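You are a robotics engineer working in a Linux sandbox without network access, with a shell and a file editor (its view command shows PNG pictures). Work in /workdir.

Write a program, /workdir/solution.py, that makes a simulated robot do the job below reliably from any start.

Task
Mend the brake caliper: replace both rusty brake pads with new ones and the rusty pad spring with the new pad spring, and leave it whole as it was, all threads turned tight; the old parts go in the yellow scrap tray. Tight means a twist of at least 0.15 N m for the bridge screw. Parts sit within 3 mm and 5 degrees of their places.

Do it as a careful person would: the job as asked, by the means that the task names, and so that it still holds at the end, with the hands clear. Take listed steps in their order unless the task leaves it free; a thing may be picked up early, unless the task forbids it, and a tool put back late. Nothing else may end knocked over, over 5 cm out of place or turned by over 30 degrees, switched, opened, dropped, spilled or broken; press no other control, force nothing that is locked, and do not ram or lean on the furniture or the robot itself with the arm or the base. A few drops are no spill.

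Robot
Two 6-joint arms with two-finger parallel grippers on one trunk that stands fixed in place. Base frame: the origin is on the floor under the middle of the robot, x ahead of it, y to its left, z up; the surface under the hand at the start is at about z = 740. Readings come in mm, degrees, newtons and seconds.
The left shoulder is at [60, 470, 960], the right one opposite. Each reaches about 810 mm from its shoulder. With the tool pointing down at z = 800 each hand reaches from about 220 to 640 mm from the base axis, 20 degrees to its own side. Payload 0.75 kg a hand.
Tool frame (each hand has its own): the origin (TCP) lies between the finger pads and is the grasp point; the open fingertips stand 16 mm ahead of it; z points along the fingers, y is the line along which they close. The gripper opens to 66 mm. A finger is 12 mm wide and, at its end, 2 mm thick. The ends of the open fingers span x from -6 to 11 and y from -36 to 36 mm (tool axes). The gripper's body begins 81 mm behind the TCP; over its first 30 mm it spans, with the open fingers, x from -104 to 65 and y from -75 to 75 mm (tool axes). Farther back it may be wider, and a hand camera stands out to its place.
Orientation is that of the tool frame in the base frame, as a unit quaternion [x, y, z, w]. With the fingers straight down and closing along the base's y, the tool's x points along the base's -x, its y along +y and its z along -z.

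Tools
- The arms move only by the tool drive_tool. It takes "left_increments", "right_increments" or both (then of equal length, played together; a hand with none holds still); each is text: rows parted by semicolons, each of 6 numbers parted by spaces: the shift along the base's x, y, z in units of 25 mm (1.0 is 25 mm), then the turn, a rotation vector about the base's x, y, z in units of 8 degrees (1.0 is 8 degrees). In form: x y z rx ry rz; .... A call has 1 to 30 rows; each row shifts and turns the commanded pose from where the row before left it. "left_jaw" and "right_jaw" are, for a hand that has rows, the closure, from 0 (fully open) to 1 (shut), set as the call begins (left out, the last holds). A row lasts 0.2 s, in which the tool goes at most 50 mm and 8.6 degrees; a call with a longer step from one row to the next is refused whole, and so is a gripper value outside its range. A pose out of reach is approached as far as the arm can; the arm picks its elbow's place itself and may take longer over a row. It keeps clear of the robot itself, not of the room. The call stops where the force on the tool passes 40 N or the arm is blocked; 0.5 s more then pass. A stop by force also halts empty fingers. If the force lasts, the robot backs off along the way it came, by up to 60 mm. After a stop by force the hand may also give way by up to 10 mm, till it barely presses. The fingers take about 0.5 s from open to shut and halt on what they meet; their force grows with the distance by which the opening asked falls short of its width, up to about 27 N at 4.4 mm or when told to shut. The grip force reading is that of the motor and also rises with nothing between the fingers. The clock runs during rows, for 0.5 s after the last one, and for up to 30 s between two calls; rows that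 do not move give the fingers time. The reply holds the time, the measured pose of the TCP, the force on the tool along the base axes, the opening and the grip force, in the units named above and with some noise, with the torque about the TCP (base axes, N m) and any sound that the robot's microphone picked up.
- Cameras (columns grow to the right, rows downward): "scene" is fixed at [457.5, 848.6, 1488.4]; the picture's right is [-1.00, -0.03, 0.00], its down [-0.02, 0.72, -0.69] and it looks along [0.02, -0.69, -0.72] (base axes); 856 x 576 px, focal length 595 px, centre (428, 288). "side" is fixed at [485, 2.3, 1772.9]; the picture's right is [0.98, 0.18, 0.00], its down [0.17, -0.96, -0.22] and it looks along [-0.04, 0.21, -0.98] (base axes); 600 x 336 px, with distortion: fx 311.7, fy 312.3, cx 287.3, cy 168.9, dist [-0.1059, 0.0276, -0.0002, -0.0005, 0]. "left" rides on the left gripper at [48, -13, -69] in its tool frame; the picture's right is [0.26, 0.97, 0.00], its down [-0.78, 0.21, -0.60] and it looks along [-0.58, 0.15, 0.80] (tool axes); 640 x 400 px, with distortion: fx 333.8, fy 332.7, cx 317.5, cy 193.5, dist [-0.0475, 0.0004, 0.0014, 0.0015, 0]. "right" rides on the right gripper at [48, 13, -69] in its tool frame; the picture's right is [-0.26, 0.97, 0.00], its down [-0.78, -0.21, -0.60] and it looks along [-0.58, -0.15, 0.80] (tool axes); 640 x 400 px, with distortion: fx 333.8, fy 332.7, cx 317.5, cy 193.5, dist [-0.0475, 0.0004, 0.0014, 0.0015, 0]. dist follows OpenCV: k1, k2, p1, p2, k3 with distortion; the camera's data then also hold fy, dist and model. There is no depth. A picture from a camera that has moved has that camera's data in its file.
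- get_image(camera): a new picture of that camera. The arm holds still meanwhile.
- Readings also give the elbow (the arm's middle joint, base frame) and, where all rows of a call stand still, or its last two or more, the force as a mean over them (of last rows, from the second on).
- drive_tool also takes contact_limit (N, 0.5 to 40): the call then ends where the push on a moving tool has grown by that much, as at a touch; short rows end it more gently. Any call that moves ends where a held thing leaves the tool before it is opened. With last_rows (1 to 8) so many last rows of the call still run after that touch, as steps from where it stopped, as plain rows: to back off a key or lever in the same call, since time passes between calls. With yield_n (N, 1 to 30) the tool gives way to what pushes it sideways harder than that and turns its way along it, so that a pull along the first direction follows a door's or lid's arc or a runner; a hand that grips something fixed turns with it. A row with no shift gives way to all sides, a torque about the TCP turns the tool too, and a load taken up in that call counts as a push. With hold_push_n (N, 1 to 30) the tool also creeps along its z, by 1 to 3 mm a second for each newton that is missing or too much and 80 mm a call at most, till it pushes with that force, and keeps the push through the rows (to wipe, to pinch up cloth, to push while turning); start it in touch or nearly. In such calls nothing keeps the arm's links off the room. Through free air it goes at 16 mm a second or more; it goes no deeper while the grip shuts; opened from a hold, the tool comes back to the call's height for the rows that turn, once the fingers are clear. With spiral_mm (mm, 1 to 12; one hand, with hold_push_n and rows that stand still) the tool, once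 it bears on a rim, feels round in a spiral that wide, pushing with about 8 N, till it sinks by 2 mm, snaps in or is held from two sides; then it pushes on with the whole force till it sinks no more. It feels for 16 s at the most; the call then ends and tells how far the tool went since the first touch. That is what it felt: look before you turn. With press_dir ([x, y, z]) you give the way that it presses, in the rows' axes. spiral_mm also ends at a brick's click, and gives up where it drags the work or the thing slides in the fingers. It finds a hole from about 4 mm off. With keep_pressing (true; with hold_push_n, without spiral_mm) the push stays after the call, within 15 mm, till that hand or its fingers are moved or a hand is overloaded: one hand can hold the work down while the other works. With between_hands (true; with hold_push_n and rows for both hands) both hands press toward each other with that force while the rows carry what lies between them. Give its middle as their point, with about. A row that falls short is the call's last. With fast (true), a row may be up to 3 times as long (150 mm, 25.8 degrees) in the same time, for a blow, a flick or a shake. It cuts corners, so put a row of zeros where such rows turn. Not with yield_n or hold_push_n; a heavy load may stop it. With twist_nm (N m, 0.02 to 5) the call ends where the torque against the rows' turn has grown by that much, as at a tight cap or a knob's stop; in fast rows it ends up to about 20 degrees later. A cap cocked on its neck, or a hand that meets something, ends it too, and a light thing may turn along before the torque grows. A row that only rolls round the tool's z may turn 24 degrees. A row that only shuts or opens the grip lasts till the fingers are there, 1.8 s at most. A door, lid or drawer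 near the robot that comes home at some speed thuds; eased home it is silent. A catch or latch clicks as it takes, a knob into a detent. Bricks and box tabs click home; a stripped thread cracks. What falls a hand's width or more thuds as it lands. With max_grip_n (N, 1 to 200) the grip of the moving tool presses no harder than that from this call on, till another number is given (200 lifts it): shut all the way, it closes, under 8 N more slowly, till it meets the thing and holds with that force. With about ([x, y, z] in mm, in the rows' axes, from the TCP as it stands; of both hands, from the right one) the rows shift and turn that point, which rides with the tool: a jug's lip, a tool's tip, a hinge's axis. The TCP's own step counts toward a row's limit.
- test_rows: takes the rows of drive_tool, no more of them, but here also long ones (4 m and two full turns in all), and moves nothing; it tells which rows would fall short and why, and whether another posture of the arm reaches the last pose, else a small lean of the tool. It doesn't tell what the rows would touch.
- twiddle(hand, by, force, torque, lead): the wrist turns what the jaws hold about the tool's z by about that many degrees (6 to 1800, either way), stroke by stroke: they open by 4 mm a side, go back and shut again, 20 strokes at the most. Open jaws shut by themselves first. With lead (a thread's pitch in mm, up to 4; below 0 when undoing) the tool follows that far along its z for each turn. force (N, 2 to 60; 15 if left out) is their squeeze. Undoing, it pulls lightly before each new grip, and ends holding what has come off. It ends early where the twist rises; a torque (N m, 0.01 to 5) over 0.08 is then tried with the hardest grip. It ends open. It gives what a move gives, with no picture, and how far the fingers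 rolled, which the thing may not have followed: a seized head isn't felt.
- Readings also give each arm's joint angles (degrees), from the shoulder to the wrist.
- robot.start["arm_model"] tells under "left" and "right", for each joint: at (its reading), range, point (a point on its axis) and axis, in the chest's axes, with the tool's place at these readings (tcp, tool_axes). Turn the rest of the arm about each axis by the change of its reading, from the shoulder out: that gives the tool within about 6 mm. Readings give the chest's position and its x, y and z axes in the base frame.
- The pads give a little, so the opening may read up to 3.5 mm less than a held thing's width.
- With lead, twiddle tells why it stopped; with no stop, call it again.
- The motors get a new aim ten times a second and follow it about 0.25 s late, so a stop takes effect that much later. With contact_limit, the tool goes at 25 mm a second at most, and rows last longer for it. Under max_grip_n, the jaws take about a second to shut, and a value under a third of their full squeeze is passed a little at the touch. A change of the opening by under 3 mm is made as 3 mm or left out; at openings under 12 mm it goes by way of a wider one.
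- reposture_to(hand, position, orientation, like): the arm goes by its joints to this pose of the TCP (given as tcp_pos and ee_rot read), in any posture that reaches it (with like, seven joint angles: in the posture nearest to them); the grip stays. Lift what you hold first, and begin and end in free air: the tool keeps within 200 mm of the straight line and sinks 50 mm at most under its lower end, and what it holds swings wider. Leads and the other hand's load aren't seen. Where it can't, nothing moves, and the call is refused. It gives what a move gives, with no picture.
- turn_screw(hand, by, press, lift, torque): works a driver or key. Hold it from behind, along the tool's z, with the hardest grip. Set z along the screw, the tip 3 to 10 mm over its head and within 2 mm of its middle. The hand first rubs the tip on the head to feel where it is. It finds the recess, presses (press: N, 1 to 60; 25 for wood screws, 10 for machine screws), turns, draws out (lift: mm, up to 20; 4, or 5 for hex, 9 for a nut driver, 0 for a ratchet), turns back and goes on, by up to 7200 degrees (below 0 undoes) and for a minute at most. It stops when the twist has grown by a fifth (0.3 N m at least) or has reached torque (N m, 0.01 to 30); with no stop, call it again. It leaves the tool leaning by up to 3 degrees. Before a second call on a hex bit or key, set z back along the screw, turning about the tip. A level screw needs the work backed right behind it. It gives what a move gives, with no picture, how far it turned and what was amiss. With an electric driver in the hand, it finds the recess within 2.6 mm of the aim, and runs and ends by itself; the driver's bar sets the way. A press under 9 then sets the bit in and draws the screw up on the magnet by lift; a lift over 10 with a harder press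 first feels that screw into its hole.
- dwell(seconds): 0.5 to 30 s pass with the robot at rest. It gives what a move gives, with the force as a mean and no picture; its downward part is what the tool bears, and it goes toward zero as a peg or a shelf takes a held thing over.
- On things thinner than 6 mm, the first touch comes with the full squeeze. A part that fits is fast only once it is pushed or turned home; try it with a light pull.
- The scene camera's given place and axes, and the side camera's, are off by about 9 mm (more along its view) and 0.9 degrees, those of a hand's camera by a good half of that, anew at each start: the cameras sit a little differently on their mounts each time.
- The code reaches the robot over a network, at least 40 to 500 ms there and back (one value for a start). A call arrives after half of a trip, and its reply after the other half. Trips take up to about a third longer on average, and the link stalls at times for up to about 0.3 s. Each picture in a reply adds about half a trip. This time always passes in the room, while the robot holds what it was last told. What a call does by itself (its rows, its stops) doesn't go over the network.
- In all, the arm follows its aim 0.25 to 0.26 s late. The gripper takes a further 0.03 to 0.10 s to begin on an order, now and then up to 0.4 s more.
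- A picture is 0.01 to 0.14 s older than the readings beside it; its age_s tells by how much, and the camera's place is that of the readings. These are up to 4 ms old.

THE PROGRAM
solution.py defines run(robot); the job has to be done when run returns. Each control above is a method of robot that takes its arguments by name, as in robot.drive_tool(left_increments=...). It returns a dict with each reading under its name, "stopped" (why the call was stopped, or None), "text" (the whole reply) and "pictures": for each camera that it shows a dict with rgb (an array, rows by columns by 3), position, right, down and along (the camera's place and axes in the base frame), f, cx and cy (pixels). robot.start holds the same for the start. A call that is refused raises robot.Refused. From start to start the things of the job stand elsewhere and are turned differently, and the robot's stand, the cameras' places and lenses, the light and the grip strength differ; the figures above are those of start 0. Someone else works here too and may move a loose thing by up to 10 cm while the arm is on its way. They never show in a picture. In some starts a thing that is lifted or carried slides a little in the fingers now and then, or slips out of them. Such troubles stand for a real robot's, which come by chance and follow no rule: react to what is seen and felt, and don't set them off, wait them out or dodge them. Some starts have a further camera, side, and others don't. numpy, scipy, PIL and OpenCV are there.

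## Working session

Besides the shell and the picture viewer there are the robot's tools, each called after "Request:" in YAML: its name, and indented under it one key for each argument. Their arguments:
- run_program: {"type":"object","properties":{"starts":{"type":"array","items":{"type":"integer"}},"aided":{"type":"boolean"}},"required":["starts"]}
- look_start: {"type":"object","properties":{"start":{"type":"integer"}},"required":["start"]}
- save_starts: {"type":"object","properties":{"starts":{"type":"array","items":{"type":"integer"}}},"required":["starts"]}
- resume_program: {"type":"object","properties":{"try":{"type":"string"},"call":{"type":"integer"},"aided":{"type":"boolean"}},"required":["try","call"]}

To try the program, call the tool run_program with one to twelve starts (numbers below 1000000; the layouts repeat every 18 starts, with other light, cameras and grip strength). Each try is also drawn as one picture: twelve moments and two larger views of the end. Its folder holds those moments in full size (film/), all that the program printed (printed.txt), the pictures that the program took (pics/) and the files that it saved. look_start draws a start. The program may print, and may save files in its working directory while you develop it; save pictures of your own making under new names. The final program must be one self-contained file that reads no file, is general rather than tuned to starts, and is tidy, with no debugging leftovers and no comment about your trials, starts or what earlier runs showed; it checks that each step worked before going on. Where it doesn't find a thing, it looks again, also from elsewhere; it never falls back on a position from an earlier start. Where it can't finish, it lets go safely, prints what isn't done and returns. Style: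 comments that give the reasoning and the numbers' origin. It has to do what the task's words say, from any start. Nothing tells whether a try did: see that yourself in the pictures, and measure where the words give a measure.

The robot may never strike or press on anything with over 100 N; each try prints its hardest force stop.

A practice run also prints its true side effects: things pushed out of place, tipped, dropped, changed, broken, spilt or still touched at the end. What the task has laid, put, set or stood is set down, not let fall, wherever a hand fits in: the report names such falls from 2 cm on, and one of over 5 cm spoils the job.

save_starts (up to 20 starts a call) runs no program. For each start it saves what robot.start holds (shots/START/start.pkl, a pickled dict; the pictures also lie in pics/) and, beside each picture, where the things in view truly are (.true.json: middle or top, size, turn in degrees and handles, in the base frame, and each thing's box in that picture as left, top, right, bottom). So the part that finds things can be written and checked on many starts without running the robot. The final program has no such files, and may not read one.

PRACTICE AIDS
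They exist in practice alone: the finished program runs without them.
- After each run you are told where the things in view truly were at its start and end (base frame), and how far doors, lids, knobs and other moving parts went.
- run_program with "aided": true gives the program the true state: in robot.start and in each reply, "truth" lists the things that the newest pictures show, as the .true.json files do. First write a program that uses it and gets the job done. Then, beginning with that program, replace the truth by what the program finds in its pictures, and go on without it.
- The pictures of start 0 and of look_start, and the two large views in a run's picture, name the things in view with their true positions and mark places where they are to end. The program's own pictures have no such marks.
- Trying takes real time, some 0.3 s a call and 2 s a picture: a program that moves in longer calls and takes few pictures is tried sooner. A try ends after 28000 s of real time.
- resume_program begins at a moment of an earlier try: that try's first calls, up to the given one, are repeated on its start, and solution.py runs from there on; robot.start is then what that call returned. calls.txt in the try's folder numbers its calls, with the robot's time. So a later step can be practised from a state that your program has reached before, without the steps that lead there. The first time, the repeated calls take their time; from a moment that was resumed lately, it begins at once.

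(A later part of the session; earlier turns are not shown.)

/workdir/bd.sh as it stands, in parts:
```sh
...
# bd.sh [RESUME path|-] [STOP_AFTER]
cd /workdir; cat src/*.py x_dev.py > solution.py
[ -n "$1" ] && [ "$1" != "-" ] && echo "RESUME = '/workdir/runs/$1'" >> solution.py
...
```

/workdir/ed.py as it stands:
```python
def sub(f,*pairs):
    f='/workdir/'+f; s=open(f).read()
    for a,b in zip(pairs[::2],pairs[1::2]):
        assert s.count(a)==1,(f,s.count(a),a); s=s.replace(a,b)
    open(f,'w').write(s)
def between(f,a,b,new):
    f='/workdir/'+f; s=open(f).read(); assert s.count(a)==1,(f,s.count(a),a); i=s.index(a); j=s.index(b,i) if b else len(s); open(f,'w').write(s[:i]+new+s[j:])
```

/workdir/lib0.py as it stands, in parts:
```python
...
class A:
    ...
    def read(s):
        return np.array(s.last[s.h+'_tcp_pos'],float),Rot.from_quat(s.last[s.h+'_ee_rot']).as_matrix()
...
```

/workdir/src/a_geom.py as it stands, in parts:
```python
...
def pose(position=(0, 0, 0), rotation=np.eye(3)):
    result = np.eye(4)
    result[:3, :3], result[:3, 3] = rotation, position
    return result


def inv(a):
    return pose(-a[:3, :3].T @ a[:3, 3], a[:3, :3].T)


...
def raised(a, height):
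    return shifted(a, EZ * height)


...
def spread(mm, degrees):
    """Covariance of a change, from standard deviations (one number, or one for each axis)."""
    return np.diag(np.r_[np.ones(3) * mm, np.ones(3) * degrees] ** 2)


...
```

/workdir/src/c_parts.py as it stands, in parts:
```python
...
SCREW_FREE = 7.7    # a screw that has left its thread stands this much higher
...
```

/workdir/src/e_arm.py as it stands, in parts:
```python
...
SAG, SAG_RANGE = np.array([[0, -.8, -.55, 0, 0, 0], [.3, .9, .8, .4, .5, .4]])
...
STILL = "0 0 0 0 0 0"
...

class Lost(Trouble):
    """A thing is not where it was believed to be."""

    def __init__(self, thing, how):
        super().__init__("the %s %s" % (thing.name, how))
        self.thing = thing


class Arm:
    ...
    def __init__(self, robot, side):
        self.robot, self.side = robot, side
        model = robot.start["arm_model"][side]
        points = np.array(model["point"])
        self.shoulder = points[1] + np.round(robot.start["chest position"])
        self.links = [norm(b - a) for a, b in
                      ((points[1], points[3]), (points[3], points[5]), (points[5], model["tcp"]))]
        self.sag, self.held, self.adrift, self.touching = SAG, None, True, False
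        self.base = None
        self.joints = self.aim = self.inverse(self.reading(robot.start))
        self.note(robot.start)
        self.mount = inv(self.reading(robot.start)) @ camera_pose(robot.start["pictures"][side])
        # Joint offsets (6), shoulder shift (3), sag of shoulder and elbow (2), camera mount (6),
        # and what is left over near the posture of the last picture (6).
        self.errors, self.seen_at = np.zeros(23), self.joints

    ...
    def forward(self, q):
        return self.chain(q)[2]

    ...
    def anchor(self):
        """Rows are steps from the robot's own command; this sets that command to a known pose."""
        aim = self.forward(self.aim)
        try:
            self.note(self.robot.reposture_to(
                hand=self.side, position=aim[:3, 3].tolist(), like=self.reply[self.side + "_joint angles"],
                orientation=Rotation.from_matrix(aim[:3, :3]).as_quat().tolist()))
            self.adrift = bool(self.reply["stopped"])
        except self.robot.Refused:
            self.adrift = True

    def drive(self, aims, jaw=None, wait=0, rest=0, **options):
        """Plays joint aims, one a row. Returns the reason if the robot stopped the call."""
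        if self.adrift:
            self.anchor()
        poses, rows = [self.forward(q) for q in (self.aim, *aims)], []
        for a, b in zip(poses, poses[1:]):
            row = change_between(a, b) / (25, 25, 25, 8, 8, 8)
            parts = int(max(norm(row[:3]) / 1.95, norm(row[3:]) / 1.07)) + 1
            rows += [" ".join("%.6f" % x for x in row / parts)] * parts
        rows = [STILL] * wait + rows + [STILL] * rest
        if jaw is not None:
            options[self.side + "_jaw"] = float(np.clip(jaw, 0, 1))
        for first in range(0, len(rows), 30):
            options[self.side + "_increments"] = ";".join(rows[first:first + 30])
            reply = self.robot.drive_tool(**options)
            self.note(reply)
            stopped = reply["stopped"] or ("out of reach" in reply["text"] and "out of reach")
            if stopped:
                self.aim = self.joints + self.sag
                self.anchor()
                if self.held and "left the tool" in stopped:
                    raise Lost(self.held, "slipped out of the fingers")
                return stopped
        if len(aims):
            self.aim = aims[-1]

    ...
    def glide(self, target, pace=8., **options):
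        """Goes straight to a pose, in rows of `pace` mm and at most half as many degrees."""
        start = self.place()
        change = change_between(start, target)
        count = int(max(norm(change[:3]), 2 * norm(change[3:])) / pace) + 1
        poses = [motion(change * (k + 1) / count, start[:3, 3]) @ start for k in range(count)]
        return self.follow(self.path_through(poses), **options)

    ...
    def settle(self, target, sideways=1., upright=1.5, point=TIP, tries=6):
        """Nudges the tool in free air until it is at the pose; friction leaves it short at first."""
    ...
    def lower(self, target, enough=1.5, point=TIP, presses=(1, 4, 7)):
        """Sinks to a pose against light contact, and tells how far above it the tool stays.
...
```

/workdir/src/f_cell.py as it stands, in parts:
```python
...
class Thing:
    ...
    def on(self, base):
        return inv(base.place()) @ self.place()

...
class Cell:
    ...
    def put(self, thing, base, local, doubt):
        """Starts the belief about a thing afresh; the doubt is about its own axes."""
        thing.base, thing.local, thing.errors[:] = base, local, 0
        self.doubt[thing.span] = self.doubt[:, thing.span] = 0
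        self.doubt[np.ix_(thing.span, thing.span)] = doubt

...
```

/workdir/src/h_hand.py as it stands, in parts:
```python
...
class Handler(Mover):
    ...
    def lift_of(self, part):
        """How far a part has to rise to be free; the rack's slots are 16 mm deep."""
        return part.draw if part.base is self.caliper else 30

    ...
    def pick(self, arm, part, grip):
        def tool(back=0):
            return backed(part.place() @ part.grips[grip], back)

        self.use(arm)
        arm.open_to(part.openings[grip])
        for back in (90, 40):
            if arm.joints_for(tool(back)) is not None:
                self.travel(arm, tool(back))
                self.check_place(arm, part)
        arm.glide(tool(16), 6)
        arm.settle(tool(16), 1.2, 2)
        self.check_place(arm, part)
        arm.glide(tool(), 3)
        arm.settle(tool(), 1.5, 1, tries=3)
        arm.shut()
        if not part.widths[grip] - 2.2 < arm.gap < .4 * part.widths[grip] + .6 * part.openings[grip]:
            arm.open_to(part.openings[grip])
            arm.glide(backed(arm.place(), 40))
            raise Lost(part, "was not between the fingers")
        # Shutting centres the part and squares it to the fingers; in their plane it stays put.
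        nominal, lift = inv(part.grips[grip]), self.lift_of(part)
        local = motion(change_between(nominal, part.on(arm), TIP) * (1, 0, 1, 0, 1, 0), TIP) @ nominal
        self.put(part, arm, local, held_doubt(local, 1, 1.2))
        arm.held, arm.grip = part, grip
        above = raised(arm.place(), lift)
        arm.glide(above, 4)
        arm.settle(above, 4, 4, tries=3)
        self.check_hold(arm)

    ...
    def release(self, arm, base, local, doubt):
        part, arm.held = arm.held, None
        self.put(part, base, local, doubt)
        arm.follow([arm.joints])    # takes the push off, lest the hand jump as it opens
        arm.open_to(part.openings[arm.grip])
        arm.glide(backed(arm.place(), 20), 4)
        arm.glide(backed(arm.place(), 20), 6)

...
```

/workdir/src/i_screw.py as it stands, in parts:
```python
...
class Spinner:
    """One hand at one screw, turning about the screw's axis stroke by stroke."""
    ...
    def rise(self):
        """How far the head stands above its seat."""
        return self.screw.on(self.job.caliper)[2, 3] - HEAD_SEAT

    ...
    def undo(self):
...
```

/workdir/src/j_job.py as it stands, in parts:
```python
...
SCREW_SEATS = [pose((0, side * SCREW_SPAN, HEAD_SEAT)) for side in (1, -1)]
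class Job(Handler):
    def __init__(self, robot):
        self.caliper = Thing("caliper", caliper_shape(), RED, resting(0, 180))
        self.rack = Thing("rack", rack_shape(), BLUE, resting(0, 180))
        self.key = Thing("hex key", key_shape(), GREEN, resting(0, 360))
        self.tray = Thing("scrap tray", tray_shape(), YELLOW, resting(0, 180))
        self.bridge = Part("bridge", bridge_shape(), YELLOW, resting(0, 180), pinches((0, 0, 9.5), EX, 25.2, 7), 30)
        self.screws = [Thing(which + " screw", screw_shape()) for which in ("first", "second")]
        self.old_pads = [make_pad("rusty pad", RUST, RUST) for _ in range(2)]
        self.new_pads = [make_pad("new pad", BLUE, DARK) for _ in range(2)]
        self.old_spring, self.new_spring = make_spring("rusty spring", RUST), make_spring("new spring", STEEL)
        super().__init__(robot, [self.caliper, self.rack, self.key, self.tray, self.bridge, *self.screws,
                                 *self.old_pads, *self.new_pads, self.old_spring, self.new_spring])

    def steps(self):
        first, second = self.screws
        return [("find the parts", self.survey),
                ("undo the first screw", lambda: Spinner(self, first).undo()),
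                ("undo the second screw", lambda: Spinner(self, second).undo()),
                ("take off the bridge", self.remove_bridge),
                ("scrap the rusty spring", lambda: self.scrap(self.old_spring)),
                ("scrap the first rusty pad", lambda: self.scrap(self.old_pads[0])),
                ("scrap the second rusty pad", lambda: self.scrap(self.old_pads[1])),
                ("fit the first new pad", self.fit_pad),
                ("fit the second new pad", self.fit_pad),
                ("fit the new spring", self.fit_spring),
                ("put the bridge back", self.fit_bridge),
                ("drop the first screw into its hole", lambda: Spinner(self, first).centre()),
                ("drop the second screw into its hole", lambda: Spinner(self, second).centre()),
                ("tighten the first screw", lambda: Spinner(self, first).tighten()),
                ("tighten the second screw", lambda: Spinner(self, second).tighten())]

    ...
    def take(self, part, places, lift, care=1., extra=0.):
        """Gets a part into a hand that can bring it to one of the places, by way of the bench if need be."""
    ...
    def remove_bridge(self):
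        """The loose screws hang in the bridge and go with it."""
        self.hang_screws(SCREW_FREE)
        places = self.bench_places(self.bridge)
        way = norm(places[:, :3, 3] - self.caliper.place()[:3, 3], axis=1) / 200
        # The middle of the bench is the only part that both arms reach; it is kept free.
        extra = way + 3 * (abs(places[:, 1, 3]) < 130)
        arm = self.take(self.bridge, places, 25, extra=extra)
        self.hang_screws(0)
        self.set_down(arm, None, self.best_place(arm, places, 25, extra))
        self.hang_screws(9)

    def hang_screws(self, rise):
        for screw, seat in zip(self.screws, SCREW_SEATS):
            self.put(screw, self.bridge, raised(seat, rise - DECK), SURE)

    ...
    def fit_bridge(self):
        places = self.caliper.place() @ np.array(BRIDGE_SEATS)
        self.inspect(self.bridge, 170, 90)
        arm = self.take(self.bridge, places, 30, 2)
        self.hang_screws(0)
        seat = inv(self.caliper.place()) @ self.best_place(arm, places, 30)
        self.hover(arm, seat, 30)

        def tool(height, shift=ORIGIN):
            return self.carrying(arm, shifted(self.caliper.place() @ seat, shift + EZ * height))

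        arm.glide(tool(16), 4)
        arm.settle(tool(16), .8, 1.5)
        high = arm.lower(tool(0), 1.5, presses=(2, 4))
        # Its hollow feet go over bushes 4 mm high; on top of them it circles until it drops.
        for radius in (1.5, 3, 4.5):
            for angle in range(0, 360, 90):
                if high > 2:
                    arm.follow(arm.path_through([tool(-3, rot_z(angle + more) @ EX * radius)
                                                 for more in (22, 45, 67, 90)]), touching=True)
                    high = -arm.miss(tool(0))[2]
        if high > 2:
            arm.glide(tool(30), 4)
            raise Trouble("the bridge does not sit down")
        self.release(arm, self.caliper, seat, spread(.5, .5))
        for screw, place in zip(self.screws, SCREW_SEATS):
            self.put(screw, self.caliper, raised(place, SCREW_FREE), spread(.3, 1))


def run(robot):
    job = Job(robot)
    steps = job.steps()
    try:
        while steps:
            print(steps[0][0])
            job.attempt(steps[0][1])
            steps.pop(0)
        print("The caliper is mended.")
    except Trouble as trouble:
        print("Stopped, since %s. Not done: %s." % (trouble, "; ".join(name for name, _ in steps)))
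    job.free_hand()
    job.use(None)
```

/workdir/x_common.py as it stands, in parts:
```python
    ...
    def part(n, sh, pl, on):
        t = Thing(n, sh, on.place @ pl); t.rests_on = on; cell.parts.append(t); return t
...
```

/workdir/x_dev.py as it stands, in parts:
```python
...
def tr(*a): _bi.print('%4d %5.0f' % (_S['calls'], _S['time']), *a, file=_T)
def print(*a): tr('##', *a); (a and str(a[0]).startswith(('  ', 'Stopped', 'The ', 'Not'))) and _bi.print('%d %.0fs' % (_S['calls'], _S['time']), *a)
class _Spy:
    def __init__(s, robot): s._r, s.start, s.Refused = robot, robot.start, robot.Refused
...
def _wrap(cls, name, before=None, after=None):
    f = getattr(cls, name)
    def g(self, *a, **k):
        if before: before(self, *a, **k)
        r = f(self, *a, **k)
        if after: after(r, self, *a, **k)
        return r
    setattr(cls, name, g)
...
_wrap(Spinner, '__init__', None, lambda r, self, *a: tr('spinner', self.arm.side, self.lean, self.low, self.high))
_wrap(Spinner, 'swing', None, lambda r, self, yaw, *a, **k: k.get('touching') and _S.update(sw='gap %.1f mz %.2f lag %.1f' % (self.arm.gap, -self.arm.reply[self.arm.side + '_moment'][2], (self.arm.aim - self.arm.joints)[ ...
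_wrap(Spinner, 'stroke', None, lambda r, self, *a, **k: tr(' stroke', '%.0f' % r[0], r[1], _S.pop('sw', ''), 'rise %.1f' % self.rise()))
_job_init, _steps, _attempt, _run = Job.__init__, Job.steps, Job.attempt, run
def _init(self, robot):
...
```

```bash
cd /workdir && python3 - <<'E'
exec(open('/workdir/ed.py').read())
sub('src/e_arm.py',
'''        self.sag, self.held, self.adrift, self.touching = SAG, None, True, False
''','''        self.sag, self.held, self.adrift, self.touching, self.rows_played = SAG, None, True, False, 0
''',
'''        """Rows are steps from the robot's own command; this sets that command to a known pose."""
        aim = self.forward(self.aim)
''','''        """Rows are steps from the robot's own command; this sets that command to a known pose.

        A stop moves the command, and over many rows it creeps by some millimetres."""
        aim, self.rows_played = self.forward(self.aim), 0
''',
'''        if self.adrift:
            self.anchor()
        poses''','''        if self.adrift or (self.rows_played > 36 and not self.touching):
            self.anchor()
        poses''',
'''        rows = [STILL] * wait + rows + [STILL] * rest
''','''        rows += [STILL] * rest
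        self.rows_played += len(rows)
''',
'jaw=None, wait=0, rest=0, **options):','jaw=None, rest=0):',
'''        if jaw is not None:
            options[self.side + "_jaw"] = float(np.clip(jaw, 0, 1))
''','''        options = {} if jaw is None else {self.side + "_jaw": float(np.clip(jaw, 0, 1))}
''')
sub('src/h_hand.py',
'''        above = raised(arm.place(), lift)
        arm.glide(above, 4)
        arm.settle(above, 4, 4, tries=3)
''','''        gripped = arm.place()
        if arm.glide(raised(gripped, lift), 4) or not arm.settle(raised(gripped, lift), 4, 4, tries=3):
            arm.lower(gripped)
            self.release(arm, *rest, spread(1.5, 2))
            raise Stuck("the %s does not come free" % part.name)
''',
'''        nominal, lift = inv(part.grips[grip]), self.lift_of(part)
''','''        nominal, lift = inv(part.grips[grip]), self.lift_of(part)
        rest = part.base, part.on(part.base) if part.base else part.place()
''')
sub('src/e_arm.py','''class Lost(Trouble):''','''class Stuck(Trouble):
    """A part does not follow a light pull."""


class Lost(Trouble):''')
sub('src/j_job.py',
'''lambda: Spinner(self, first).tighten()''','''lambda: self.tighten(first)''',
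'''lambda: Spinner(self, second).tighten()''','''lambda: self.tighten(second)''',
'''        arm = self.take(self.bridge, places, 25, extra=extra)
''','''        try:
            arm = self.take(self.bridge, places, 25, extra=extra)
        except Stuck:
            self.seat_screws()
            for screw in self.screws:
                Spinner(self, screw).undo()
            raise
''',
'''        for screw, place in zip(self.screws, SCREW_SEATS):
            self.put(screw, self.caliper, raised(place, SCREW_FREE), spread(.3, 1))
''','''        self.seat_screws()

    def seat_screws(self):
        for screw, place in zip(self.screws, SCREW_SEATS):
            self.put(screw, self.caliper, raised(place, SCREW_FREE), spread(.3, 1))

    def tighten(self, screw):
        if not Spinner(self, screw).tighten():
            self.unsure.append("the twist on the %s read too low" % screw.name)
''',
'''        super().__init__(robot, [self.caliper''','''        self.unsure = []
        super().__init__(robot, [self.caliper''',
'''        print("The caliper is mended.")
''','''        print("Not done: %s." % "; ".join(job.unsure) if job.unsure else "The caliper is mended.")
''')
between('x_dev.py',"_wrap(Spinner, 'swing'","_job_init, _steps",'''_wrap(Spinner, 'let_go', lambda self, held: tr(' stroke', 'ok' if held else 'MISS', 'gap %.1f' % self.arm.gap, 'flats', self.flats, 'rise %.1f' % self.rise()))
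_wrap(Spinner, 'lifts_out', None, lambda r, self: tr(' lifts', r))
_wrap(Spinner, 'force_on', None, lambda r, self, a: tr(' twist %.2f' % r))
''')
E
cat > trs.py <<'E'
import sys,re
# screw summary: one short token per look / stroke
f='runs/%s/trace.txt'%sys.argv[1];out=[];lo,hi=(int(sys.argv[2]),int(sys.argv[3])) if len(sys.argv)>2 else (0,1e9)
for l in open(f):
    try: c=int(l.split()[0])
    except: continue
    if not lo<=c<=hi: continue
    if '##' in l and 'screw' in l: out.append('\n%d %s: '%(c,l.split('##')[1].strip()[:60]))
    elif 'spinner' in l: out.append(l.split('spinner')[1].strip()+' ')
    elif ' stroke' in l: out.append('X' if 'MISS' in l else '.' if 'None' in l else 'f')
    elif ' lifts' in l: out.append('L' if 'True' in l else 'l')
    elif ' twist ' in l and '##' not in l: out.append('T'+l.split()[-1][1:])
    elif 'REPLY' in l: out.append('!')
    elif 'screw' in l and 'learn' in l:
        m=re.search(r'screw (\w+) (\S+).*at \[(.*?)\](?:.*ERR \[(.*?)\] yaw (\S+) tilt (\S+))?',l);z=float(m[3].split()[2])-103.5
        out.append(' %s%.1f'%('' if m[1]=='ok' else 'NO',z)+('(%.0f)'%(z-float(m[4].split()[2])+.5) if m[4] and abs(float(m[4].split()[2])-.5)>1 else '')+' ')
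print(''.join(out))
E
grep -n "wait=\|options" src/*.py | cut -c1-120; sed -n 1,60p mock.py | cut -c1-170
```

```text
src/e_arm.py:149:        options = {} if jaw is None else {self.side + "_jaw": float(np.clip(jaw, 0, 1))}
src/e_arm.py:151:            options[self.side + "_increments"] = ";".join(rows[first:first + 30])
src/e_arm.py:152:            reply = self.robot.drive_tool(**options)
src/e_arm.py:164:    def follow(self, path, touching=False, **options):
src/e_arm.py:177:        return self.drive(aims, **options)
src/e_arm.py:185:    def glide(self, target, pace=8., **options):
src/e_arm.py:191:        return self.follow(self.path_through(poses), **options)
src/i_screw.py:52:    def swing(self, yaw, pace=7.5, press=0, **options):
src/i_screw.py:56:        stopped = self.arm.follow(path, **options)
from dev import *
import dev
from layouts import one
G=Job.__init__.__globals__
class Mock:
    class Refused(Exception): pass
    def __init__(s,n):
        s.start=pickle.load(open('shots/%d/start.pkl'%n,'rb'));s.r={k:v for k,v in s.start.items() if k!='pictures'};s.r['stopped']=None;s.r['text']='';s.cmd={};s.q={};s.
    def set(s,side,T):
        a=s.job.arms[side=='right'];s.cmd[side]=T;q=a.inverse(T)-SAG;q=s.q[side]=np.clip(s.q.get(side,q),q-FRICTION,q+FRICTION)
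        T=a.forward(q);s.r[side+'_tcp_pos']=T[:3,3];s.r[side+'_ee_rot']=Rotation.from_matrix(T[:3,:3]).as_quat();return dict(s.r)
    def reposture_to(s,hand,position,orientation,like): return s.set(hand,pose(position,Rotation.from_quat(orientation).as_matrix()))
    def drive_tool(s,**k):
        side='left' if 'left_increments' in k else 'right';T=s.cmd[side];s.calls+=1
        for row in k[side+'_increments'].split(';'):
            T=motion(np.array(row.split(),float)*(25,25,25,8,8,8),T[:3,3])@T;s.rows+=1;s.set(side,T)
        if side+'_jaw' in k: s.r[side+'_finger_gap']=max(66*(1-k[side+'_jaw']),s.want if k[side+'_jaw']==1 else 0)
        return s.set(side,T)
def trial(n,spring=None):
    m=Mock(n);j=Job(m);m.job=j;c=np.array(one(n,'pad bridge')['centre'][:2]);sp=one(n,'new pad spring');log=[]
    P=lambda xy,yaw=0:pose((*xy,BENCH),rot_z(yaw))
    T={j.caliper:P(c),j.rack:P(c+(50,-260)),j.key:P(c+(-155,-314)),j.tray:P(c+(10,280),2),j.new_spring:P(sp['centre'][:2],sp['yaw']+90) if spring is None else P(spring[:2
    def find(thing,fitted=(),tries=0):
        j.put(thing,None,T[thing],SURE)
        for p,l in fitted: j.put(p,thing,l,SURE)
        j.inspect(thing,200+1.2*thing.shape.radius);return True
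    j.find=find;j.learn=lambda *a,**k:True;j.snap=lambda a:None;j.sort_out_pads=lambda:None;j.bare=lambda p:np.ones(len(p),bool)
    j.inspect=lambda t,d,b=0,arms=None,along=():bool(j.view(np.r_[t.place()[:2,3],carry(t.place(),t.shape.corners)[:,2].max()],d,b,arms) or print('noview',t.name,d,b))
    pick=j.pick;sd=j.set_down;hv=j.hover
    lean=lambda a:angle_between(a.place()[:3,2],-EZ)
    def pk(a,p,g): m.want=p.widths[g];pick(a,p,g);log.append('%s%s%d/%d'%(a.side[0].upper(),'x'*int(p.extras[g]>0),lean(a),a.joints[2]))
    def sdn(a,b,l):
        sd(a,b,l);log.append('>%s/%d'%('tray' if b else '(%d,%d)'%tuple(l[:2,3]),a.joints[2]))
    def hov(a,s,h): hv(a,s,h);log.append('>seat/%d'%a.joints[2])
    j.pick,j.set_down,j.hover=pk,sdn,hov
    t0=time.time()
    for name,step in j.steps():
        if 'screw' in name:
            if 'undo' in name: s=Spinner(j,j.screws['second' in name]);s.come_down();s.swing(s.low);s.swing(s.high);s.leave();log.append('%s%d:%d'%(s.arm.side[0].upper(),
            continue
        try: step();log.append('|')
        except Trouble as e: log.append('FAIL %s: %s'%(name,e));break
    print(n,c,' '.join(log),'%ds %dcalls %drows'%(time.time()-t0,m.calls,m.rows),flush=True)
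if __name__=='__main__':
    for n in map(int,sys.argv[1:]): trial(n)
```

Request:
run_program:
  starts: [0,1,2,3,5,6,7,9,10,15,16,17]
  aided: true

```text
start 0: the program ran to its end; ended at 2617 s after 1081 calls; force stops 0; side effects: none; picture: runs/025_start0/film.png
truly, at the start (base frame, mm): new brake pad middle [498.0, -110.0, 776.0], turned -90.0 degrees; new brake pad middle [552.0, -110.0, 776.0], turned -90.0 degrees; new pad spring middle [417.0, -27.0, 746.0], turned 41.0 degrees; pad bridge middle [475.0, 150.0, 844.0], turned -90.0 degrees; bridge screw middle [475.0, 206.0, 843.0], turned -90.0 degrees; bridge screw middle [475.0, 94.0, 843.0], turned -90.0 degrees; rusty brake pad middle [456.0, 150.0, 816.0], turned -90.0 degrees; rusty brake pad middle [493.0, 150.0, 816.0], turned 90.0 degrees; rusty pad spring middle [475.0, 150.0, 836.0], turned -90.0 degrees; scrap top [485.0, 430.0, 744.0], turned -88.0 degrees; green t-handle hex key middle [320.0, -164.0, 800.0], turned -180.0 degrees; yellow scrap tray middle [485.0, 430.0, 760.0], turned -88.0 degrees
truly, at the end (base frame, mm): new brake pad middle [488.0, 147.0, 854.0], turned 91.0 degrees; new brake pad middle [457.0, 150.0, 816.0], turned -90.0 degrees; new pad spring middle [417.0, -27.0, 746.0], turned 41.0 degrees; pad bridge middle [327.0, 271.0, 748.0], turned -51.0 degrees; bridge screw middle [292.0, 314.0, 756.0], turned 84.0 degrees; bridge screw middle [363.0, 227.0, 756.0], turned 134.0 degrees; rusty brake pad middle [537.0, 400.0, 776.0], turned -88.0 degrees; rusty brake pad middle [474.0, 470.0, 776.0], turned 172.0 degrees; rusty pad spring middle [462.0, 397.0, 750.0], turned -108.0 degrees; scrap top [485.0, 430.0, 744.0], turned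 -88.0 degrees; green t-handle hex key middle [320.0, -164.0, 800.0], turned -180.0 degrees; yellow scrap tray middle [485.0, 430.0, 760.0], turned -88.0 degrees
550 1163s   the new pad slipped out of the fingers; trying again
655 1448s   the new pad is nowhere to be seen; trying again
761 1738s   the new pad is nowhere to be seen; trying again
867 2028s   the new pad is nowhere to be seen; trying again
973 2318s   the new pad is nowhere to be seen; trying again
1079 2608s Stopped, since the new pad is nowhere to be seen. Not done: fit the second new pad; fit the new spring; put the bridge back; drop the first screw into its hole; drop the second screw into its hole; tighten the first screw; tighten the second screw.
calls 1081 pics 242 sim 2616s real 1351s cpu 115s

start 1: the program ran to its end; ended at 2130 s after 1070 calls; force stops 0; side effects: none; picture: runs/025_start1/film.png
truly, at the start (base frame, mm): new brake pad middle [498.0, -410.0, 776.0], turned -90.0 degrees; new brake pad middle [552.0, -410.0, 776.0], turned -90.0 degrees; new pad spring middle [593.0, -133.0, 746.0], turned -68.0 degrees; pad bridge middle [475.0, -150.0, 844.0], turned -90.0 degrees; bridge screw middle [475.0, -94.0, 843.0], turned -90.0 degrees; bridge screw middle [475.0, -206.0, 843.0], turned -90.0 degrees; rusty brake pad middle [456.0, -150.0, 816.0], turned -90.0 degrees; rusty brake pad middle [494.0, -150.0, 816.0], turned 90.0 degrees; rusty pad spring middle [475.0, -150.0, 836.0], turned -90.0 degrees; scrap top [485.0, 130.0, 744.0], turned -88.0 degrees; green t-handle hex key middle [320.0, -464.0, 800.0], turned -180.0 degrees; yellow scrap tray middle [485.0, 130.0, 760.0], turned -88.0 degrees
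truly, at the end (base frame, mm): new brake pad middle [457.0, -149.0, 816.0], turned -90.0 degrees; new brake pad middle [494.0, -150.0, 816.0], turned 90.0 degrees; new pad spring middle [474.0, -149.0, 836.0], turned 90.0 degrees; pad bridge middle [475.0, -150.0, 844.0], turned -90.0 degrees; bridge screw middle [475.0, -94.0, 843.0], turned -13.0 degrees; bridge screw middle [475.0, -206.0, 843.0], turned -21.0 degrees; rusty brake pad middle [474.0, 80.0, 776.0], turned -128.0 degrees; rusty brake pad middle [522.0, 162.0, 776.0], turned 92.0 degrees; rusty pad spring middle [455.0, 162.0, 750.0], turned -108.0 degrees; scrap top [485.0, 130.0, 744.0], turned -88.0 degrees; green t-handle hex key middle [320.0, -464.0, 800.0], turned -180.0 degrees
867 1720s   the first screw took up to 0.22 N m
1068 2122s   the second screw took up to 0.21 N m
1068 2122s The caliper is mended.
calls 1070 pics 153 sim 2130s real 1198s cpu 91s

start 2: the program ran to its end; ended at 1205 s after 545 calls; force stops 0; side effects: none; picture: runs/025_start2/film.png
truly, at the start (base frame, mm): new brake pad middle [498.0, -210.0, 776.0], turned -90.0 degrees; new brake pad middle [552.0, -210.0, 776.0], turned -90.0 degrees; new pad spring middle [699.0, -262.0, 746.0], turned -103.0 degrees; pad bridge middle [475.0, 50.0, 844.0], turned -90.0 degrees; bridge screw middle [475.0, 106.0, 843.0], turned -90.0 degrees; bridge screw middle [475.0, -6.0, 843.0], turned -90.0 degrees; rusty brake pad middle [456.0, 50.0, 816.0], turned -90.0 degrees; rusty brake pad middle [494.0, 50.0, 816.0], turned 90.0 degrees; rusty pad spring middle [475.0, 50.0, 836.0], turned -90.0 degrees; scrap top [485.0, 330.0, 744.0], turned -88.0 degrees; yellow scrap tray middle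 [485.0, 330.0, 760.0], turned -88.0 degrees; green t-handle hex key middle [320.0, -264.0, 800.0], turned -180.0 degrees
truly, at the end (base frame, mm): new brake pad middle [498.0, -210.0, 776.0], turned -90.0 degrees; new brake pad middle [292.0, 3.0, 747.0], turned -62.0 degrees; new pad spring middle [699.0, -262.0, 746.0], turned -103.0 degrees; pad bridge middle [344.0, 296.0, 748.0], turned 90.0 degrees; bridge screw middle [345.0, 239.0, 756.0], turned -146.0 degrees; bridge screw middle [343.0, 354.0, 757.0], turned -161.0 degrees; rusty brake pad middle [521.0, 388.0, 776.0], turned -47.0 degrees; rusty brake pad middle [443.0, 295.0, 776.0], turned -88.0 degrees; rusty pad spring middle [527.0, 296.0, 750.0], turned -108.0 degrees; scrap top [485.0, 330.0, 744.0], turned -88.0 degrees; green t-handle hex key middle [320.0, -264.0, 800.0], turned -180.0 degrees; caliper leaflet middle [755.0, 31.0, 873.0], turned -84.0 degrees; yellow scrap tray middle [485.0, 330.0, 760.0], turned -88.0 degrees
545 1204s   the new pad slipped out of the fingers; trying again
)
             ~~~^^^^^^^^^^^^^^^^^^^^^^^^^^^^^^^^^^^^^^^^^^^^^^^^^^^^^^^^^^^^^^^^^^^^^^^^^^^^^^^^^^
  File "solution.py", line 1770, in <genexpr>
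    costs = [sum(self.plan(pad, place[None], pad.draw, 2)[0] for pad, place in zip(order, places))
                 ~~~~~~~~~^^^^^^^^^^^^^^^^^^^^^^^^^^^^^^^
  File "solution.py", line 1259, in plan
    here, grips = part.place(), range(len(part.grips))
                  ~~~~~~~~~~^^
  File "solution.py", line 869, in place
    local = self.local @ motion(self.errors)
            ~~~~~~~~~~~^~~~~~~~~~~~~~~~~~~~~
ValueError: matmul: Input operand 0 does not have enough dimensions (has 0, gufunc core with signature (n?,k),(k,m?)->(n?,m?) requires 1)

calls 545 pics 87 sim 1204s real 702s cpu 56s

start 3: the program ran to its end; ended at 2424 s after 1366 calls; force stops 0; side effects: none; picture: runs/025_start3/film.png
truly, at the start (base frame, mm): new brake pad middle [498.0, -210.0, 776.0], turned -90.0 degrees; new brake pad middle [552.0, -210.0, 776.0], turned -90.0 degrees; new pad spring middle [322.0, 9.0, 746.0], turned 88.0 degrees; pad bridge middle [475.0, 50.0, 844.0], turned -90.0 degrees; bridge screw middle [475.0, 106.0, 843.0], turned -90.0 degrees; bridge screw middle [475.0, -6.0, 843.0], turned -90.0 degrees; rusty brake pad middle [456.0, 50.0, 816.0], turned -90.0 degrees; rusty brake pad middle [494.0, 50.0, 816.0], turned 90.0 degrees; rusty pad spring middle [475.0, 50.0, 836.0], turned -90.0 degrees; scrap top [485.0, 330.0, 744.0], turned -88.0 degrees; green t-handle hex key middle [320.0, -264.0, 800.0], turned -180.0 degrees; yellow scrap tray middle [485.0, 330.0, 760.0], turned -88.0 degrees; caliper leaflet middle [719.0, 161.0, 873.0], turned -95.0 degrees
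truly, at the end (base frame, mm): new brake pad middle [494.0, 49.0, 816.0], turned 90.0 degrees; new brake pad middle [457.0, 49.0, 816.0], turned -90.0 degrees; new pad spring middle [474.0, 50.0, 836.0], turned -90.0 degrees; pad bridge middle [475.0, 50.0, 844.0], turned -91.0 degrees; bridge screw middle [475.0, 106.0, 843.0], turned 17.0 degrees; bridge screw middle [475.0, -6.0, 843.0], turned -36.0 degrees; rusty brake pad middle [442.0, 296.0, 776.0], turned 92.0 degrees; rusty brake pad middle [473.0, 297.0, 776.0], turned -88.0 degrees; rusty pad spring middle [529.0, 297.0, 750.0], turned -88.0 degrees; scrap top [485.0, 330.0, 744.0], turned -88.0 degrees; green t-handle hex key middle [320.0, -264.0, 800.0], turned -180.0 degrees; yellow scrap tray middle [485.0, 330.0, 760.0], turned -88.0 degrees
1036 1891s   the first screw took up to 0.26 N m
1364 2413s   the second screw took up to 0.22 N m
1364 2413s The caliper is mended.
calls 1366 pics 148 sim 2424s real 1470s cpu 84s

start 5: the program ran to its end; ended at 2856 s after 1480 calls; force stops 0; side effects: none; picture: runs/025_start5/film.png
truly, at the start (base frame, mm): new brake pad middle [498.0, -310.0, 776.0], turned -90.0 degrees; new brake pad middle [552.0, -310.0, 776.0], turned -90.0 degrees; new pad spring middle [435.0, -272.0, 746.0], turned 76.0 degrees; pad bridge middle [475.0, -50.0, 844.0], turned -90.0 degrees; bridge screw middle [475.0, 6.0, 843.0], turned -90.0 degrees; bridge screw middle [475.0, -106.0, 843.0], turned -90.0 degrees; rusty brake pad middle [456.0, -50.0, 816.0], turned -90.0 degrees; rusty brake pad middle [494.0, -50.0, 816.0], turned 90.0 degrees; rusty pad spring middle [475.0, -50.0, 836.0], turned -90.0 degrees; scrap top [485.0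, 230.0, 744.0], turned -88.0 degrees; green t-handle hex key middle [320.0, -364.0, 800.0], turned -180.0 degrees; yellow scrap tray middle [485.0, 230.0, 760.0], turned -88.0 degrees
truly, at the end (base frame, mm): new brake pad middle [493.0, -49.0, 816.0], turned 90.0 degrees; new brake pad middle [457.0, -49.0, 816.0], turned -90.0 degrees; new pad spring middle [476.0, -49.0, 836.0], turned 90.0 degrees; pad bridge middle [475.0, -50.0, 844.0], turned -90.0 degrees; bridge screw middle [475.0, 6.0, 843.0], turned -99.0 degrees; bridge screw middle [475.0, -106.0, 843.0], turned 84.0 degrees; rusty brake pad middle [439.0, 233.0, 776.0], turned 92.0 degrees; rusty brake pad middle [507.0, 199.0, 776.0], turned 152.0 degrees; rusty pad spring middle [519.0, 271.0, 750.0], turned 72.0 degrees; scrap top [485.0, 230.0, 744.0], turned -88.0 degrees; green t-handle hex key middle [320.0, -364.0, 800.0], turned -180.0 degrees; yellow scrap tray middle [485.0, 230.0, 760.0], turned -88.0 degrees
1238 2374s   the first screw took up to 0.16 N m
1478 2847s   the second screw took up to 0.17 N m
1478 2847s Not done: the twist on the first screw read too low.
calls 1480 pics 148 sim 2856s real 1601s cpu 83s

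start 6: the program ran to its end; ended at 922 s after 438 calls; force stops 0; side effects: none; picture: runs/025_start6/film.png
truly, at the start (base frame, mm): new brake pad middle [498.0, -210.0, 776.0], turned -90.0 degrees; new brake pad middle [552.0, -210.0, 776.0], turned -90.0 degrees; new pad spring middle [417.0, -237.0, 746.0], turned 118.0 degrees; pad bridge middle [475.0, 50.0, 844.0], turned -90.0 degrees; bridge screw middle [475.0, 106.0, 843.0], turned -90.0 degrees; bridge screw middle [475.0, -6.0, 843.0], turned -90.0 degrees; rusty brake pad middle [456.0, 50.0, 816.0], turned -90.0 degrees; rusty brake pad middle [494.0, 50.0, 816.0], turned 90.0 degrees; rusty pad spring middle [475.0, 50.0, 836.0], turned -90.0 degrees; scrap top [485.0, 330.0, 744.0], turned -88.0 degrees; green t-handle hex key middle [320.0, -264.0, 800.0], turned -180.0 degrees; yellow scrap tray middle [485.0, 330.0, 760.0], turned -88.0 degrees; caliper leaflet middle [699.0, 202.0, 873.0], turned -87.0 degrees
truly, at the end (base frame, mm): new brake pad middle [498.0, -210.0, 776.0], turned -90.0 degrees; new brake pad middle [552.0, -210.0, 776.0], turned -90.0 degrees; new pad spring middle [417.0, -237.0, 746.0], turned 118.0 degrees; pad bridge middle [472.0, 50.0, 846.0], turned -93.0 degrees; bridge screw middle [475.0, 106.0, 850.0], turned 48.0 degrees; bridge screw middle [466.0, -5.0, 856.0], turned 86.0 degrees; rusty brake pad middle [456.0, 50.0, 816.0], turned -90.0 degrees; rusty brake pad middle [494.0, 50.0, 816.0], turned 90.0 degrees; rusty pad spring middle [474.0, 50.0, 836.0], turned -90.0 degrees; scrap top [485.0, 330.0, 744.0], turned -88.0 degrees; green t-handle hex key middle [320.0, -264.0, 800.0], turned -180.0 degrees; yellow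 scrap tray middle [485.0, 330.0, 760.0], turned -88.0 degrees
420 857s   the bridge slipped out of the fingers; trying again
437 900s   no hand can bring the bridge to its place; trying again
437 900s   no hand can bring the bridge to its place; trying again
437 900s   no hand can bring the bridge to its place; trying again
437 900s   no hand can bring the bridge to its place; trying again
437 900s Stopped, since no hand can bring the bridge to its place. Not done: take off the bridge; scrap the rusty spring; scrap the first rusty pad; scrap the second rusty pad; fit the first new pad; fit the second new pad; fit the new spring; put the bridge back; drop the first screw into its hole; drop the second screw into its hole; tighten the first screw; tighten the second screw.
calls 438 pics 57 sim 922s real 550s cpu 52s

start 7: the program ran to its end; ended at 2009 s after 752 calls; force stops 0; side effects: bc worn spring was dropped, not set down; picture: runs/025_start7/film.png
truly, at the start (base frame, mm): new brake pad middle [498.0, -210.0, 776.0], turned -90.0 degrees; new brake pad middle [552.0, -210.0, 776.0], turned -90.0 degrees; new pad spring middle [375.0, 91.0, 746.0], turned 59.0 degrees; pad bridge middle [475.0, 50.0, 844.0], turned -90.0 degrees; bridge screw middle [475.0, 106.0, 843.0], turned -90.0 degrees; bridge screw middle [475.0, -6.0, 843.0], turned -90.0 degrees; rusty brake pad middle [456.0, 50.0, 816.0], turned -90.0 degrees; rusty brake pad middle [494.0, 50.0, 816.0], turned 90.0 degrees; rusty pad spring middle [475.0, 50.0, 836.0], turned -90.0 degrees; scrap top [485.0, 330.0, 744.0], turned -88.0 degrees; green t-handle hex key middle [320.0, -264.0, 800.0], turned -180.0 degrees; yellow scrap tray middle [485.0, 330.0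, 760.0], turned -88.0 degrees; caliper leaflet middle [729.0, -30.0, 873.0], turned -96.0 degrees
truly, at the end (base frame, mm): new brake pad middle [498.0, -210.0, 776.0], turned -90.0 degrees; new brake pad middle [552.0, -210.0, 776.0], turned -90.0 degrees; new pad spring middle [375.0, 91.0, 746.0], turned 59.0 degrees; pad bridge middle [342.0, 251.0, 748.0], turned 110.0 degrees; bridge screw middle [362.0, 197.0, 756.0], turned -131.0 degrees; bridge screw middle [325.0, 303.0, 756.0], turned 77.0 degrees; rusty brake pad middle [456.0, 50.0, 816.0], turned -90.0 degrees; rusty brake pad middle [494.0, 50.0, 816.0], turned 90.0 degrees; rusty pad spring middle [334.0, 256.0, 762.0], turned 145.0 degrees; scrap top [486.0, 330.0, 744.0], turned -88.0 degrees; green t-handle hex key middle [320.0, -264.0, 800.0], turned -180.0 degrees; yellow scrap tray middle [486.0, 330.0, 760.0], turned -88.0 degrees
396 956s   the rusty spring slipped out of the fingers; trying again
446 1095s   the left arm was stopped on its way: stopped in row 26 (left hand): the held thing left the tool; the commanded pose is now the measured one; trying again
467 1156s   the rusty spring is not where it was; trying again
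594 1533s   the rusty spring is nowhere to be seen; trying again
726 1932s   the rusty spring is nowhere to be seen; trying again
749 1997s Stopped, since the rusty spring is not where it was. Not done: scrap the rusty spring; scrap the first rusty pad; scrap the second rusty pad; fit the first new pad; fit the second new pad; fit the new spring; put the bridge back; drop the first screw into its hole; drop the second screw into its hole; tighten the first screw; tighten the second screw.
calls 752 pics 161 sim 2008s real 1053s cpu 101s

start 9: the program ran to its end; ended at 2365 s after 1358 calls; force stops 0; side effects: none; picture: runs/025_start9/film.png
truly, at the start (base frame, mm): new brake pad middle [548.0, -360.0, 776.0], turned -90.0 degrees; new brake pad middle [602.0, -360.0, 776.0], turned -90.0 degrees; new pad spring middle [412.0, -190.0, 746.0], turned 88.0 degrees; pad bridge middle [525.0, -100.0, 844.0], turned -90.0 degrees; bridge screw middle [525.0, -156.0, 843.0], turned -90.0 degrees; rusty brake pad middle [507.0, -100.0, 816.0], turned -90.0 degrees; rusty brake pad middle [544.0, -100.0, 816.0], turned 90.0 degrees; rusty pad spring middle [525.0, -100.0, 836.0], turned -90.0 degrees; scrap top [535.0, 180.0, 744.0], turned -88.0 degrees; green t-handle hex key middle [370.0, -414.0, 800.0], turned -180.0 degrees; yellow scrap tray middle [535.0, 180.0, 760.0], turned -88.0 degrees
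truly, at the end (base frame, mm): new brake pad middle [544.0, -99.0, 816.0], turned 90.0 degrees; new brake pad middle [507.0, -100.0, 816.0], turned -90.0 degrees; new pad spring middle [524.0, -99.0, 836.0], turned 90.0 degrees; pad bridge middle [525.0, -99.0, 844.0], turned -90.0 degrees; bridge screw middle [525.0, -44.0, 843.0], turned -40.0 degrees; bridge screw middle [525.0, -156.0, 843.0], turned -17.0 degrees; rusty brake pad middle [496.0, 145.0, 776.0], turned -88.0 degrees; rusty brake pad middle [553.0, 148.0, 776.0], turned 152.0 degrees; rusty pad spring middle [566.0, 223.0, 750.0], turned 72.0 degrees; scrap top [535.0, 180.0, 744.0], turned -88.0 degrees; green t-handle hex key middle [370.0, -414.0, 800.0], turned -180.0 degrees
517 974s   the rusty pad is not where it was; trying again
1149 1976s   the first screw took up to 0.20 N m
1356 2356s   the second screw took up to 0.23 N m
1356 2356s The caliper is mended.
calls 1358 pics 160 sim 2365s real 1386s cpu 83s

start 10: the program ran to its end; ended at 3129 s after 1626 calls; force stops 1, the hardest at 40 N; side effects: none; picture: runs/025_start10/film.png
truly, at the start (base frame, mm): new brake pad middle [498.0, -210.0, 776.0], turned -90.0 degrees; new brake pad middle [552.0, -210.0, 776.0], turned -90.0 degrees; new pad spring middle [374.0, -112.0, 746.0], turned -60.0 degrees; pad bridge middle [475.0, 50.0, 844.0], turned -90.0 degrees; bridge screw middle [475.0, 106.0, 843.0], turned -90.0 degrees; bridge screw middle [475.0, -6.0, 843.0], turned -90.0 degrees; rusty brake pad middle [456.0, 50.0, 816.0], turned -90.0 degrees; rusty brake pad middle [494.0, 50.0, 816.0], turned 90.0 degrees; rusty pad spring middle [475.0, 50.0, 836.0], turned -90.0 degrees; scrap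 top [485.0, 330.0, 744.0], turned -88.0 degrees; green t-handle hex key middle [320.0, -264.0, 800.0], turned -180.0 degrees; yellow scrap tray middle [485.0, 330.0, 760.0], turned -88.0 degrees
truly, at the end (base frame, mm): new brake pad middle [494.0, 49.0, 816.0], turned 90.0 degrees; new brake pad middle [457.0, 49.0, 816.0], turned -90.0 degrees; new pad spring middle [474.0, 50.0, 836.0], turned 90.0 degrees; pad bridge middle [475.0, 50.0, 844.0], turned -90.0 degrees; bridge screw middle [475.0, 106.0, 843.0], turned -10.0 degrees; bridge screw middle [475.0, -6.0, 843.0], turned 160.0 degrees; rusty brake pad middle [503.0, 406.0, 776.0], turned -8.0 degrees; rusty brake pad middle [443.0, 296.0, 776.0], turned -89.0 degrees; rusty pad spring middle [527.0, 315.0, 750.0], turned -108.0 degrees; scrap top [485.0, 330.0, 744.0], turned -88.0 degrees; green t-handle hex key middle [320.0, -264.0, 800.0], turned -180.0 degrees; yellow scrap tray middle [485.0, 330.0, 760.0], turned -88.0 degrees
723 1476s   the new spring does not reach its seat; trying again
770 1559s   the new spring does not reach its seat; trying again
1400 2652s   the first screw took up to 0.15 N m
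1624 3119s   the second screw took up to 0.18 N m
1624 3119s Not done: the twist on the first screw read too low.
calls 1626 pics 176 sim 3129s real 1748s cpu 99s

start 15: the program ran to its end; ended at 1114 s after 566 calls; force stops 0; side effects: none; picture: runs/025_start15/film.png
truly, at the start (base frame, mm): new brake pad middle [548.0, -160.0, 776.0], turned -90.0 degrees; new brake pad middle [602.0, -160.0, 776.0], turned -90.0 degrees; new pad spring middle [456.0, -286.0, 746.0], turned 57.0 degrees; pad bridge middle [525.0, 100.0, 844.0], turned -90.0 degrees; bridge screw middle [525.0, 156.0, 843.0], turned -90.0 degrees; bridge screw middle [525.0, 44.0, 843.0], turned -90.0 degrees; rusty brake pad middle [506.0, 100.0, 816.0], turned -90.0 degrees; rusty brake pad middle [544.0, 100.0, 816.0], turned 90.0 degrees; rusty pad spring middle [525.0, 100.0, 836.0], turned -90.0 degrees; scrap top [535.0, 380.0, 744.0], turned -88.0 degrees; green t-handle hex key middle [370.0, -214.0, 800.0], turned -180.0 degrees
truly, at the end (base frame, mm): new brake pad middle [548.0, -161.0, 776.0], turned -90.0 degrees; new brake pad middle [602.0, -160.0, 776.0], turned -90.0 degrees; new pad spring middle [456.0, -286.0, 746.0], turned 57.0 degrees; pad bridge middle [393.0, 352.0, 748.0], turned 90.0 degrees; bridge screw middle [394.0, 295.0, 757.0], turned -127.0 degrees; bridge screw middle [394.0, 408.0, 756.0], turned -125.0 degrees; rusty brake pad middle [490.0, 347.0, 776.0], turned 92.0 degrees; rusty brake pad middle [508.0, 419.0, 776.0], turned 133.0 degrees; rusty pad spring middle [574.0, 423.0, 750.0], turned -88.0 degrees; scrap top [535.0, 380.0, 744.0], turned -88.0 degrees; green t-handle hex key middle [370.0, -214.0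, 800.0], turned -180.0 degrees; caliper leaflet middle [853.0, 53.0, 873.0], turned -94.0 degrees; yellow scrap tray middle [535.0, 380.0, 760.0], turned -88.0 degrees; clipboard middle [845.0, -430.0, 749.0], turned -98.0 degrees
566 1114s   the new pad slipped out of the fingers; trying again
)
             ~~~^^^^^^^^^^^^^^^^^^^^^^^^^^^^^^^^^^^^^^^^^^^^^^^^^^^^^^^^^^^^^^^^^^^^^^^^^^^^^^^^^^
  File "solution.py", line 1770, in <genexpr>
    costs = [sum(self.plan(pad, place[None], pad.draw, 2)[0] for pad, place in zip(order, places))
                 ~~~~~~~~~^^^^^^^^^^^^^^^^^^^^^^^^^^^^^^^
  File "solution.py", line 1259, in plan
    here, grips = part.place(), range(len(part.grips))
                  ~~~~~~~~~~^^
  File "solution.py", line 869, in place
    local = self.local @ motion(self.errors)
            ~~~~~~~~~~~^~~~~~~~~~~~~~~~~~~~~
ValueError: matmul: Input operand 0 does not have enough dimensions (has 0, gufunc core with signature (n?,k),(k,m?)->(n?,m?) requires 1)

calls 566 pics 83 sim 1114s real 632s cpu 51s

start 16: the program ran to its end; ended at 2556 s after 1392 calls; force stops 0; side effects: none; picture: runs/025_start16/film.png
truly, at the start (base frame, mm): new brake pad middle [498.0, -310.0, 776.0], turned -90.0 degrees; new brake pad middle [552.0, -310.0, 776.0], turned -90.0 degrees; new pad spring middle [605.0, -332.0, 746.0], turned -88.0 degrees; pad bridge middle [475.0, -50.0, 844.0], turned -90.0 degrees; bridge screw middle [475.0, 6.0, 843.0], turned -90.0 degrees; bridge screw middle [475.0, -106.0, 843.0], turned -90.0 degrees; rusty brake pad middle [456.0, -50.0, 816.0], turned -90.0 degrees; rusty brake pad middle [494.0, -50.0, 816.0], turned 90.0 degrees; rusty pad spring middle [475.0, -50.0, 836.0],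 turned -90.0 degrees; scrap top [485.0, 230.0, 744.0], turned -88.0 degrees; green t-handle hex key middle [320.0, -364.0, 800.0], turned -180.0 degrees; yellow scrap tray middle [485.0, 230.0, 760.0], turned -88.0 degrees
truly, at the end (base frame, mm): new brake pad middle [494.0, -49.0, 816.0], turned 90.0 degrees; new brake pad middle [456.0, -49.0, 816.0], turned -90.0 degrees; new pad spring middle [475.0, -49.0, 836.0], turned -90.0 degrees; pad bridge middle [475.0, -50.0, 844.0], turned -90.0 degrees; bridge screw middle [475.0, 6.0, 843.0], turned -111.0 degrees; bridge screw middle [475.0, -106.0, 843.0], turned -12.0 degrees; rusty brake pad middle [438.0, 236.0, 776.0], turned 92.0 degrees; rusty brake pad middle [505.0, 197.0, 776.0], turned 152.0 degrees; rusty pad spring middle [513.0, 264.0, 750.0], turned 72.0 degrees; scrap top [485.0, 230.0, 744.0], turned -88.0 degrees; green t-handle hex key middle [320.0, -364.0, 800.0], turned -180.0 degrees; yellow scrap tray middle [485.0, 230.0, 760.0], turned -88.0 degrees
1180 2123s   the first screw took up to 0.18 N m
1390 2546s   the second screw took up to 0.23 N m
1390 2546s The caliper is mended.
calls 1392 pics 152 sim 2556s real 1451s cpu 86s

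start 17: the program ran to its end; ended at 2078 s after 1044 calls; force stops 0; side effects: none; picture: runs/025_start17/film.png
truly, at the start (base frame, mm): new brake pad middle [498.0, -210.0, 776.0], turned -90.0 degrees; new brake pad middle [552.0, -210.0, 776.0], turned -90.0 degrees; new pad spring middle [707.0, -195.0, 746.0], turned 125.0 degrees; pad bridge middle [475.0, 50.0, 844.0], turned -90.0 degrees; bridge screw middle [475.0, 106.0, 843.0], turned -90.0 degrees; bridge screw middle [475.0, -6.0, 843.0], turned -90.0 degrees; rusty brake pad middle [456.0, 50.0, 816.0], turned -90.0 degrees; rusty brake pad middle [493.0, 50.0, 816.0], turned 90.0 degrees; rusty pad spring middle [475.0, 50.0, 836.0], turned -90.0 degrees; scrap top [485.0, 330.0, 744.0], turned -88.0 degrees; green t-handle hex key middle [320.0, -264.0, 800.0], turned -180.0 degrees; yellow scrap tray middle [485.0, 330.0, 760.0], turned -88.0 degrees
truly, at the end (base frame, mm): new brake pad middle [494.0, 50.0, 816.0], turned 90.0 degrees; new brake pad middle [457.0, 50.0, 816.0], turned -90.0 degrees; new pad spring middle [621.0, -73.0, 746.0], turned 108.0 degrees; pad bridge middle [350.0, 224.0, 748.0], turned 109.0 degrees; bridge screw middle [367.0, 171.0, 756.0], turned -147.0 degrees; bridge screw middle [330.0, 277.0, 756.0], turned 123.0 degrees; rusty brake pad middle [504.0, 405.0, 776.0], turned -8.0 degrees; rusty brake pad middle [444.0, 294.0, 776.0], turned -88.0 degrees; rusty pad spring middle [525.0, 311.0, 750.0], turned -108.0 degrees; scrap top [485.0, 330.0, 744.0], turned -88.0 degrees; green t-handle hex key middle [320.0, -264.0, 800.0], turned -180.0 degrees; yellow scrap tray middle [485.0, 330.0, 760.0], turned -88.0 degrees
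575 1092s   the new pad does not go into the caliper; trying again
615 1149s   the new pad does not go into the caliper; trying again
791 1431s   the new spring does not reach its seat; trying again
804 1456s   the new spring is not where it was; trying again
867 1617s   the new spring is not where it was; trying again
931 1780s   the new spring is not where it was; trying again
995 1944s   the new spring is not where it was; trying again
1041 2065s Stopped, since the new spring is not where it was. Not done: fit the new spring; put the bridge back; drop the first screw into its hole; drop the second screw into its hole; tighten the first screw; tighten the second screw.
calls 1044 pics 196 sim 2078s real 1167s cpu 127s
```

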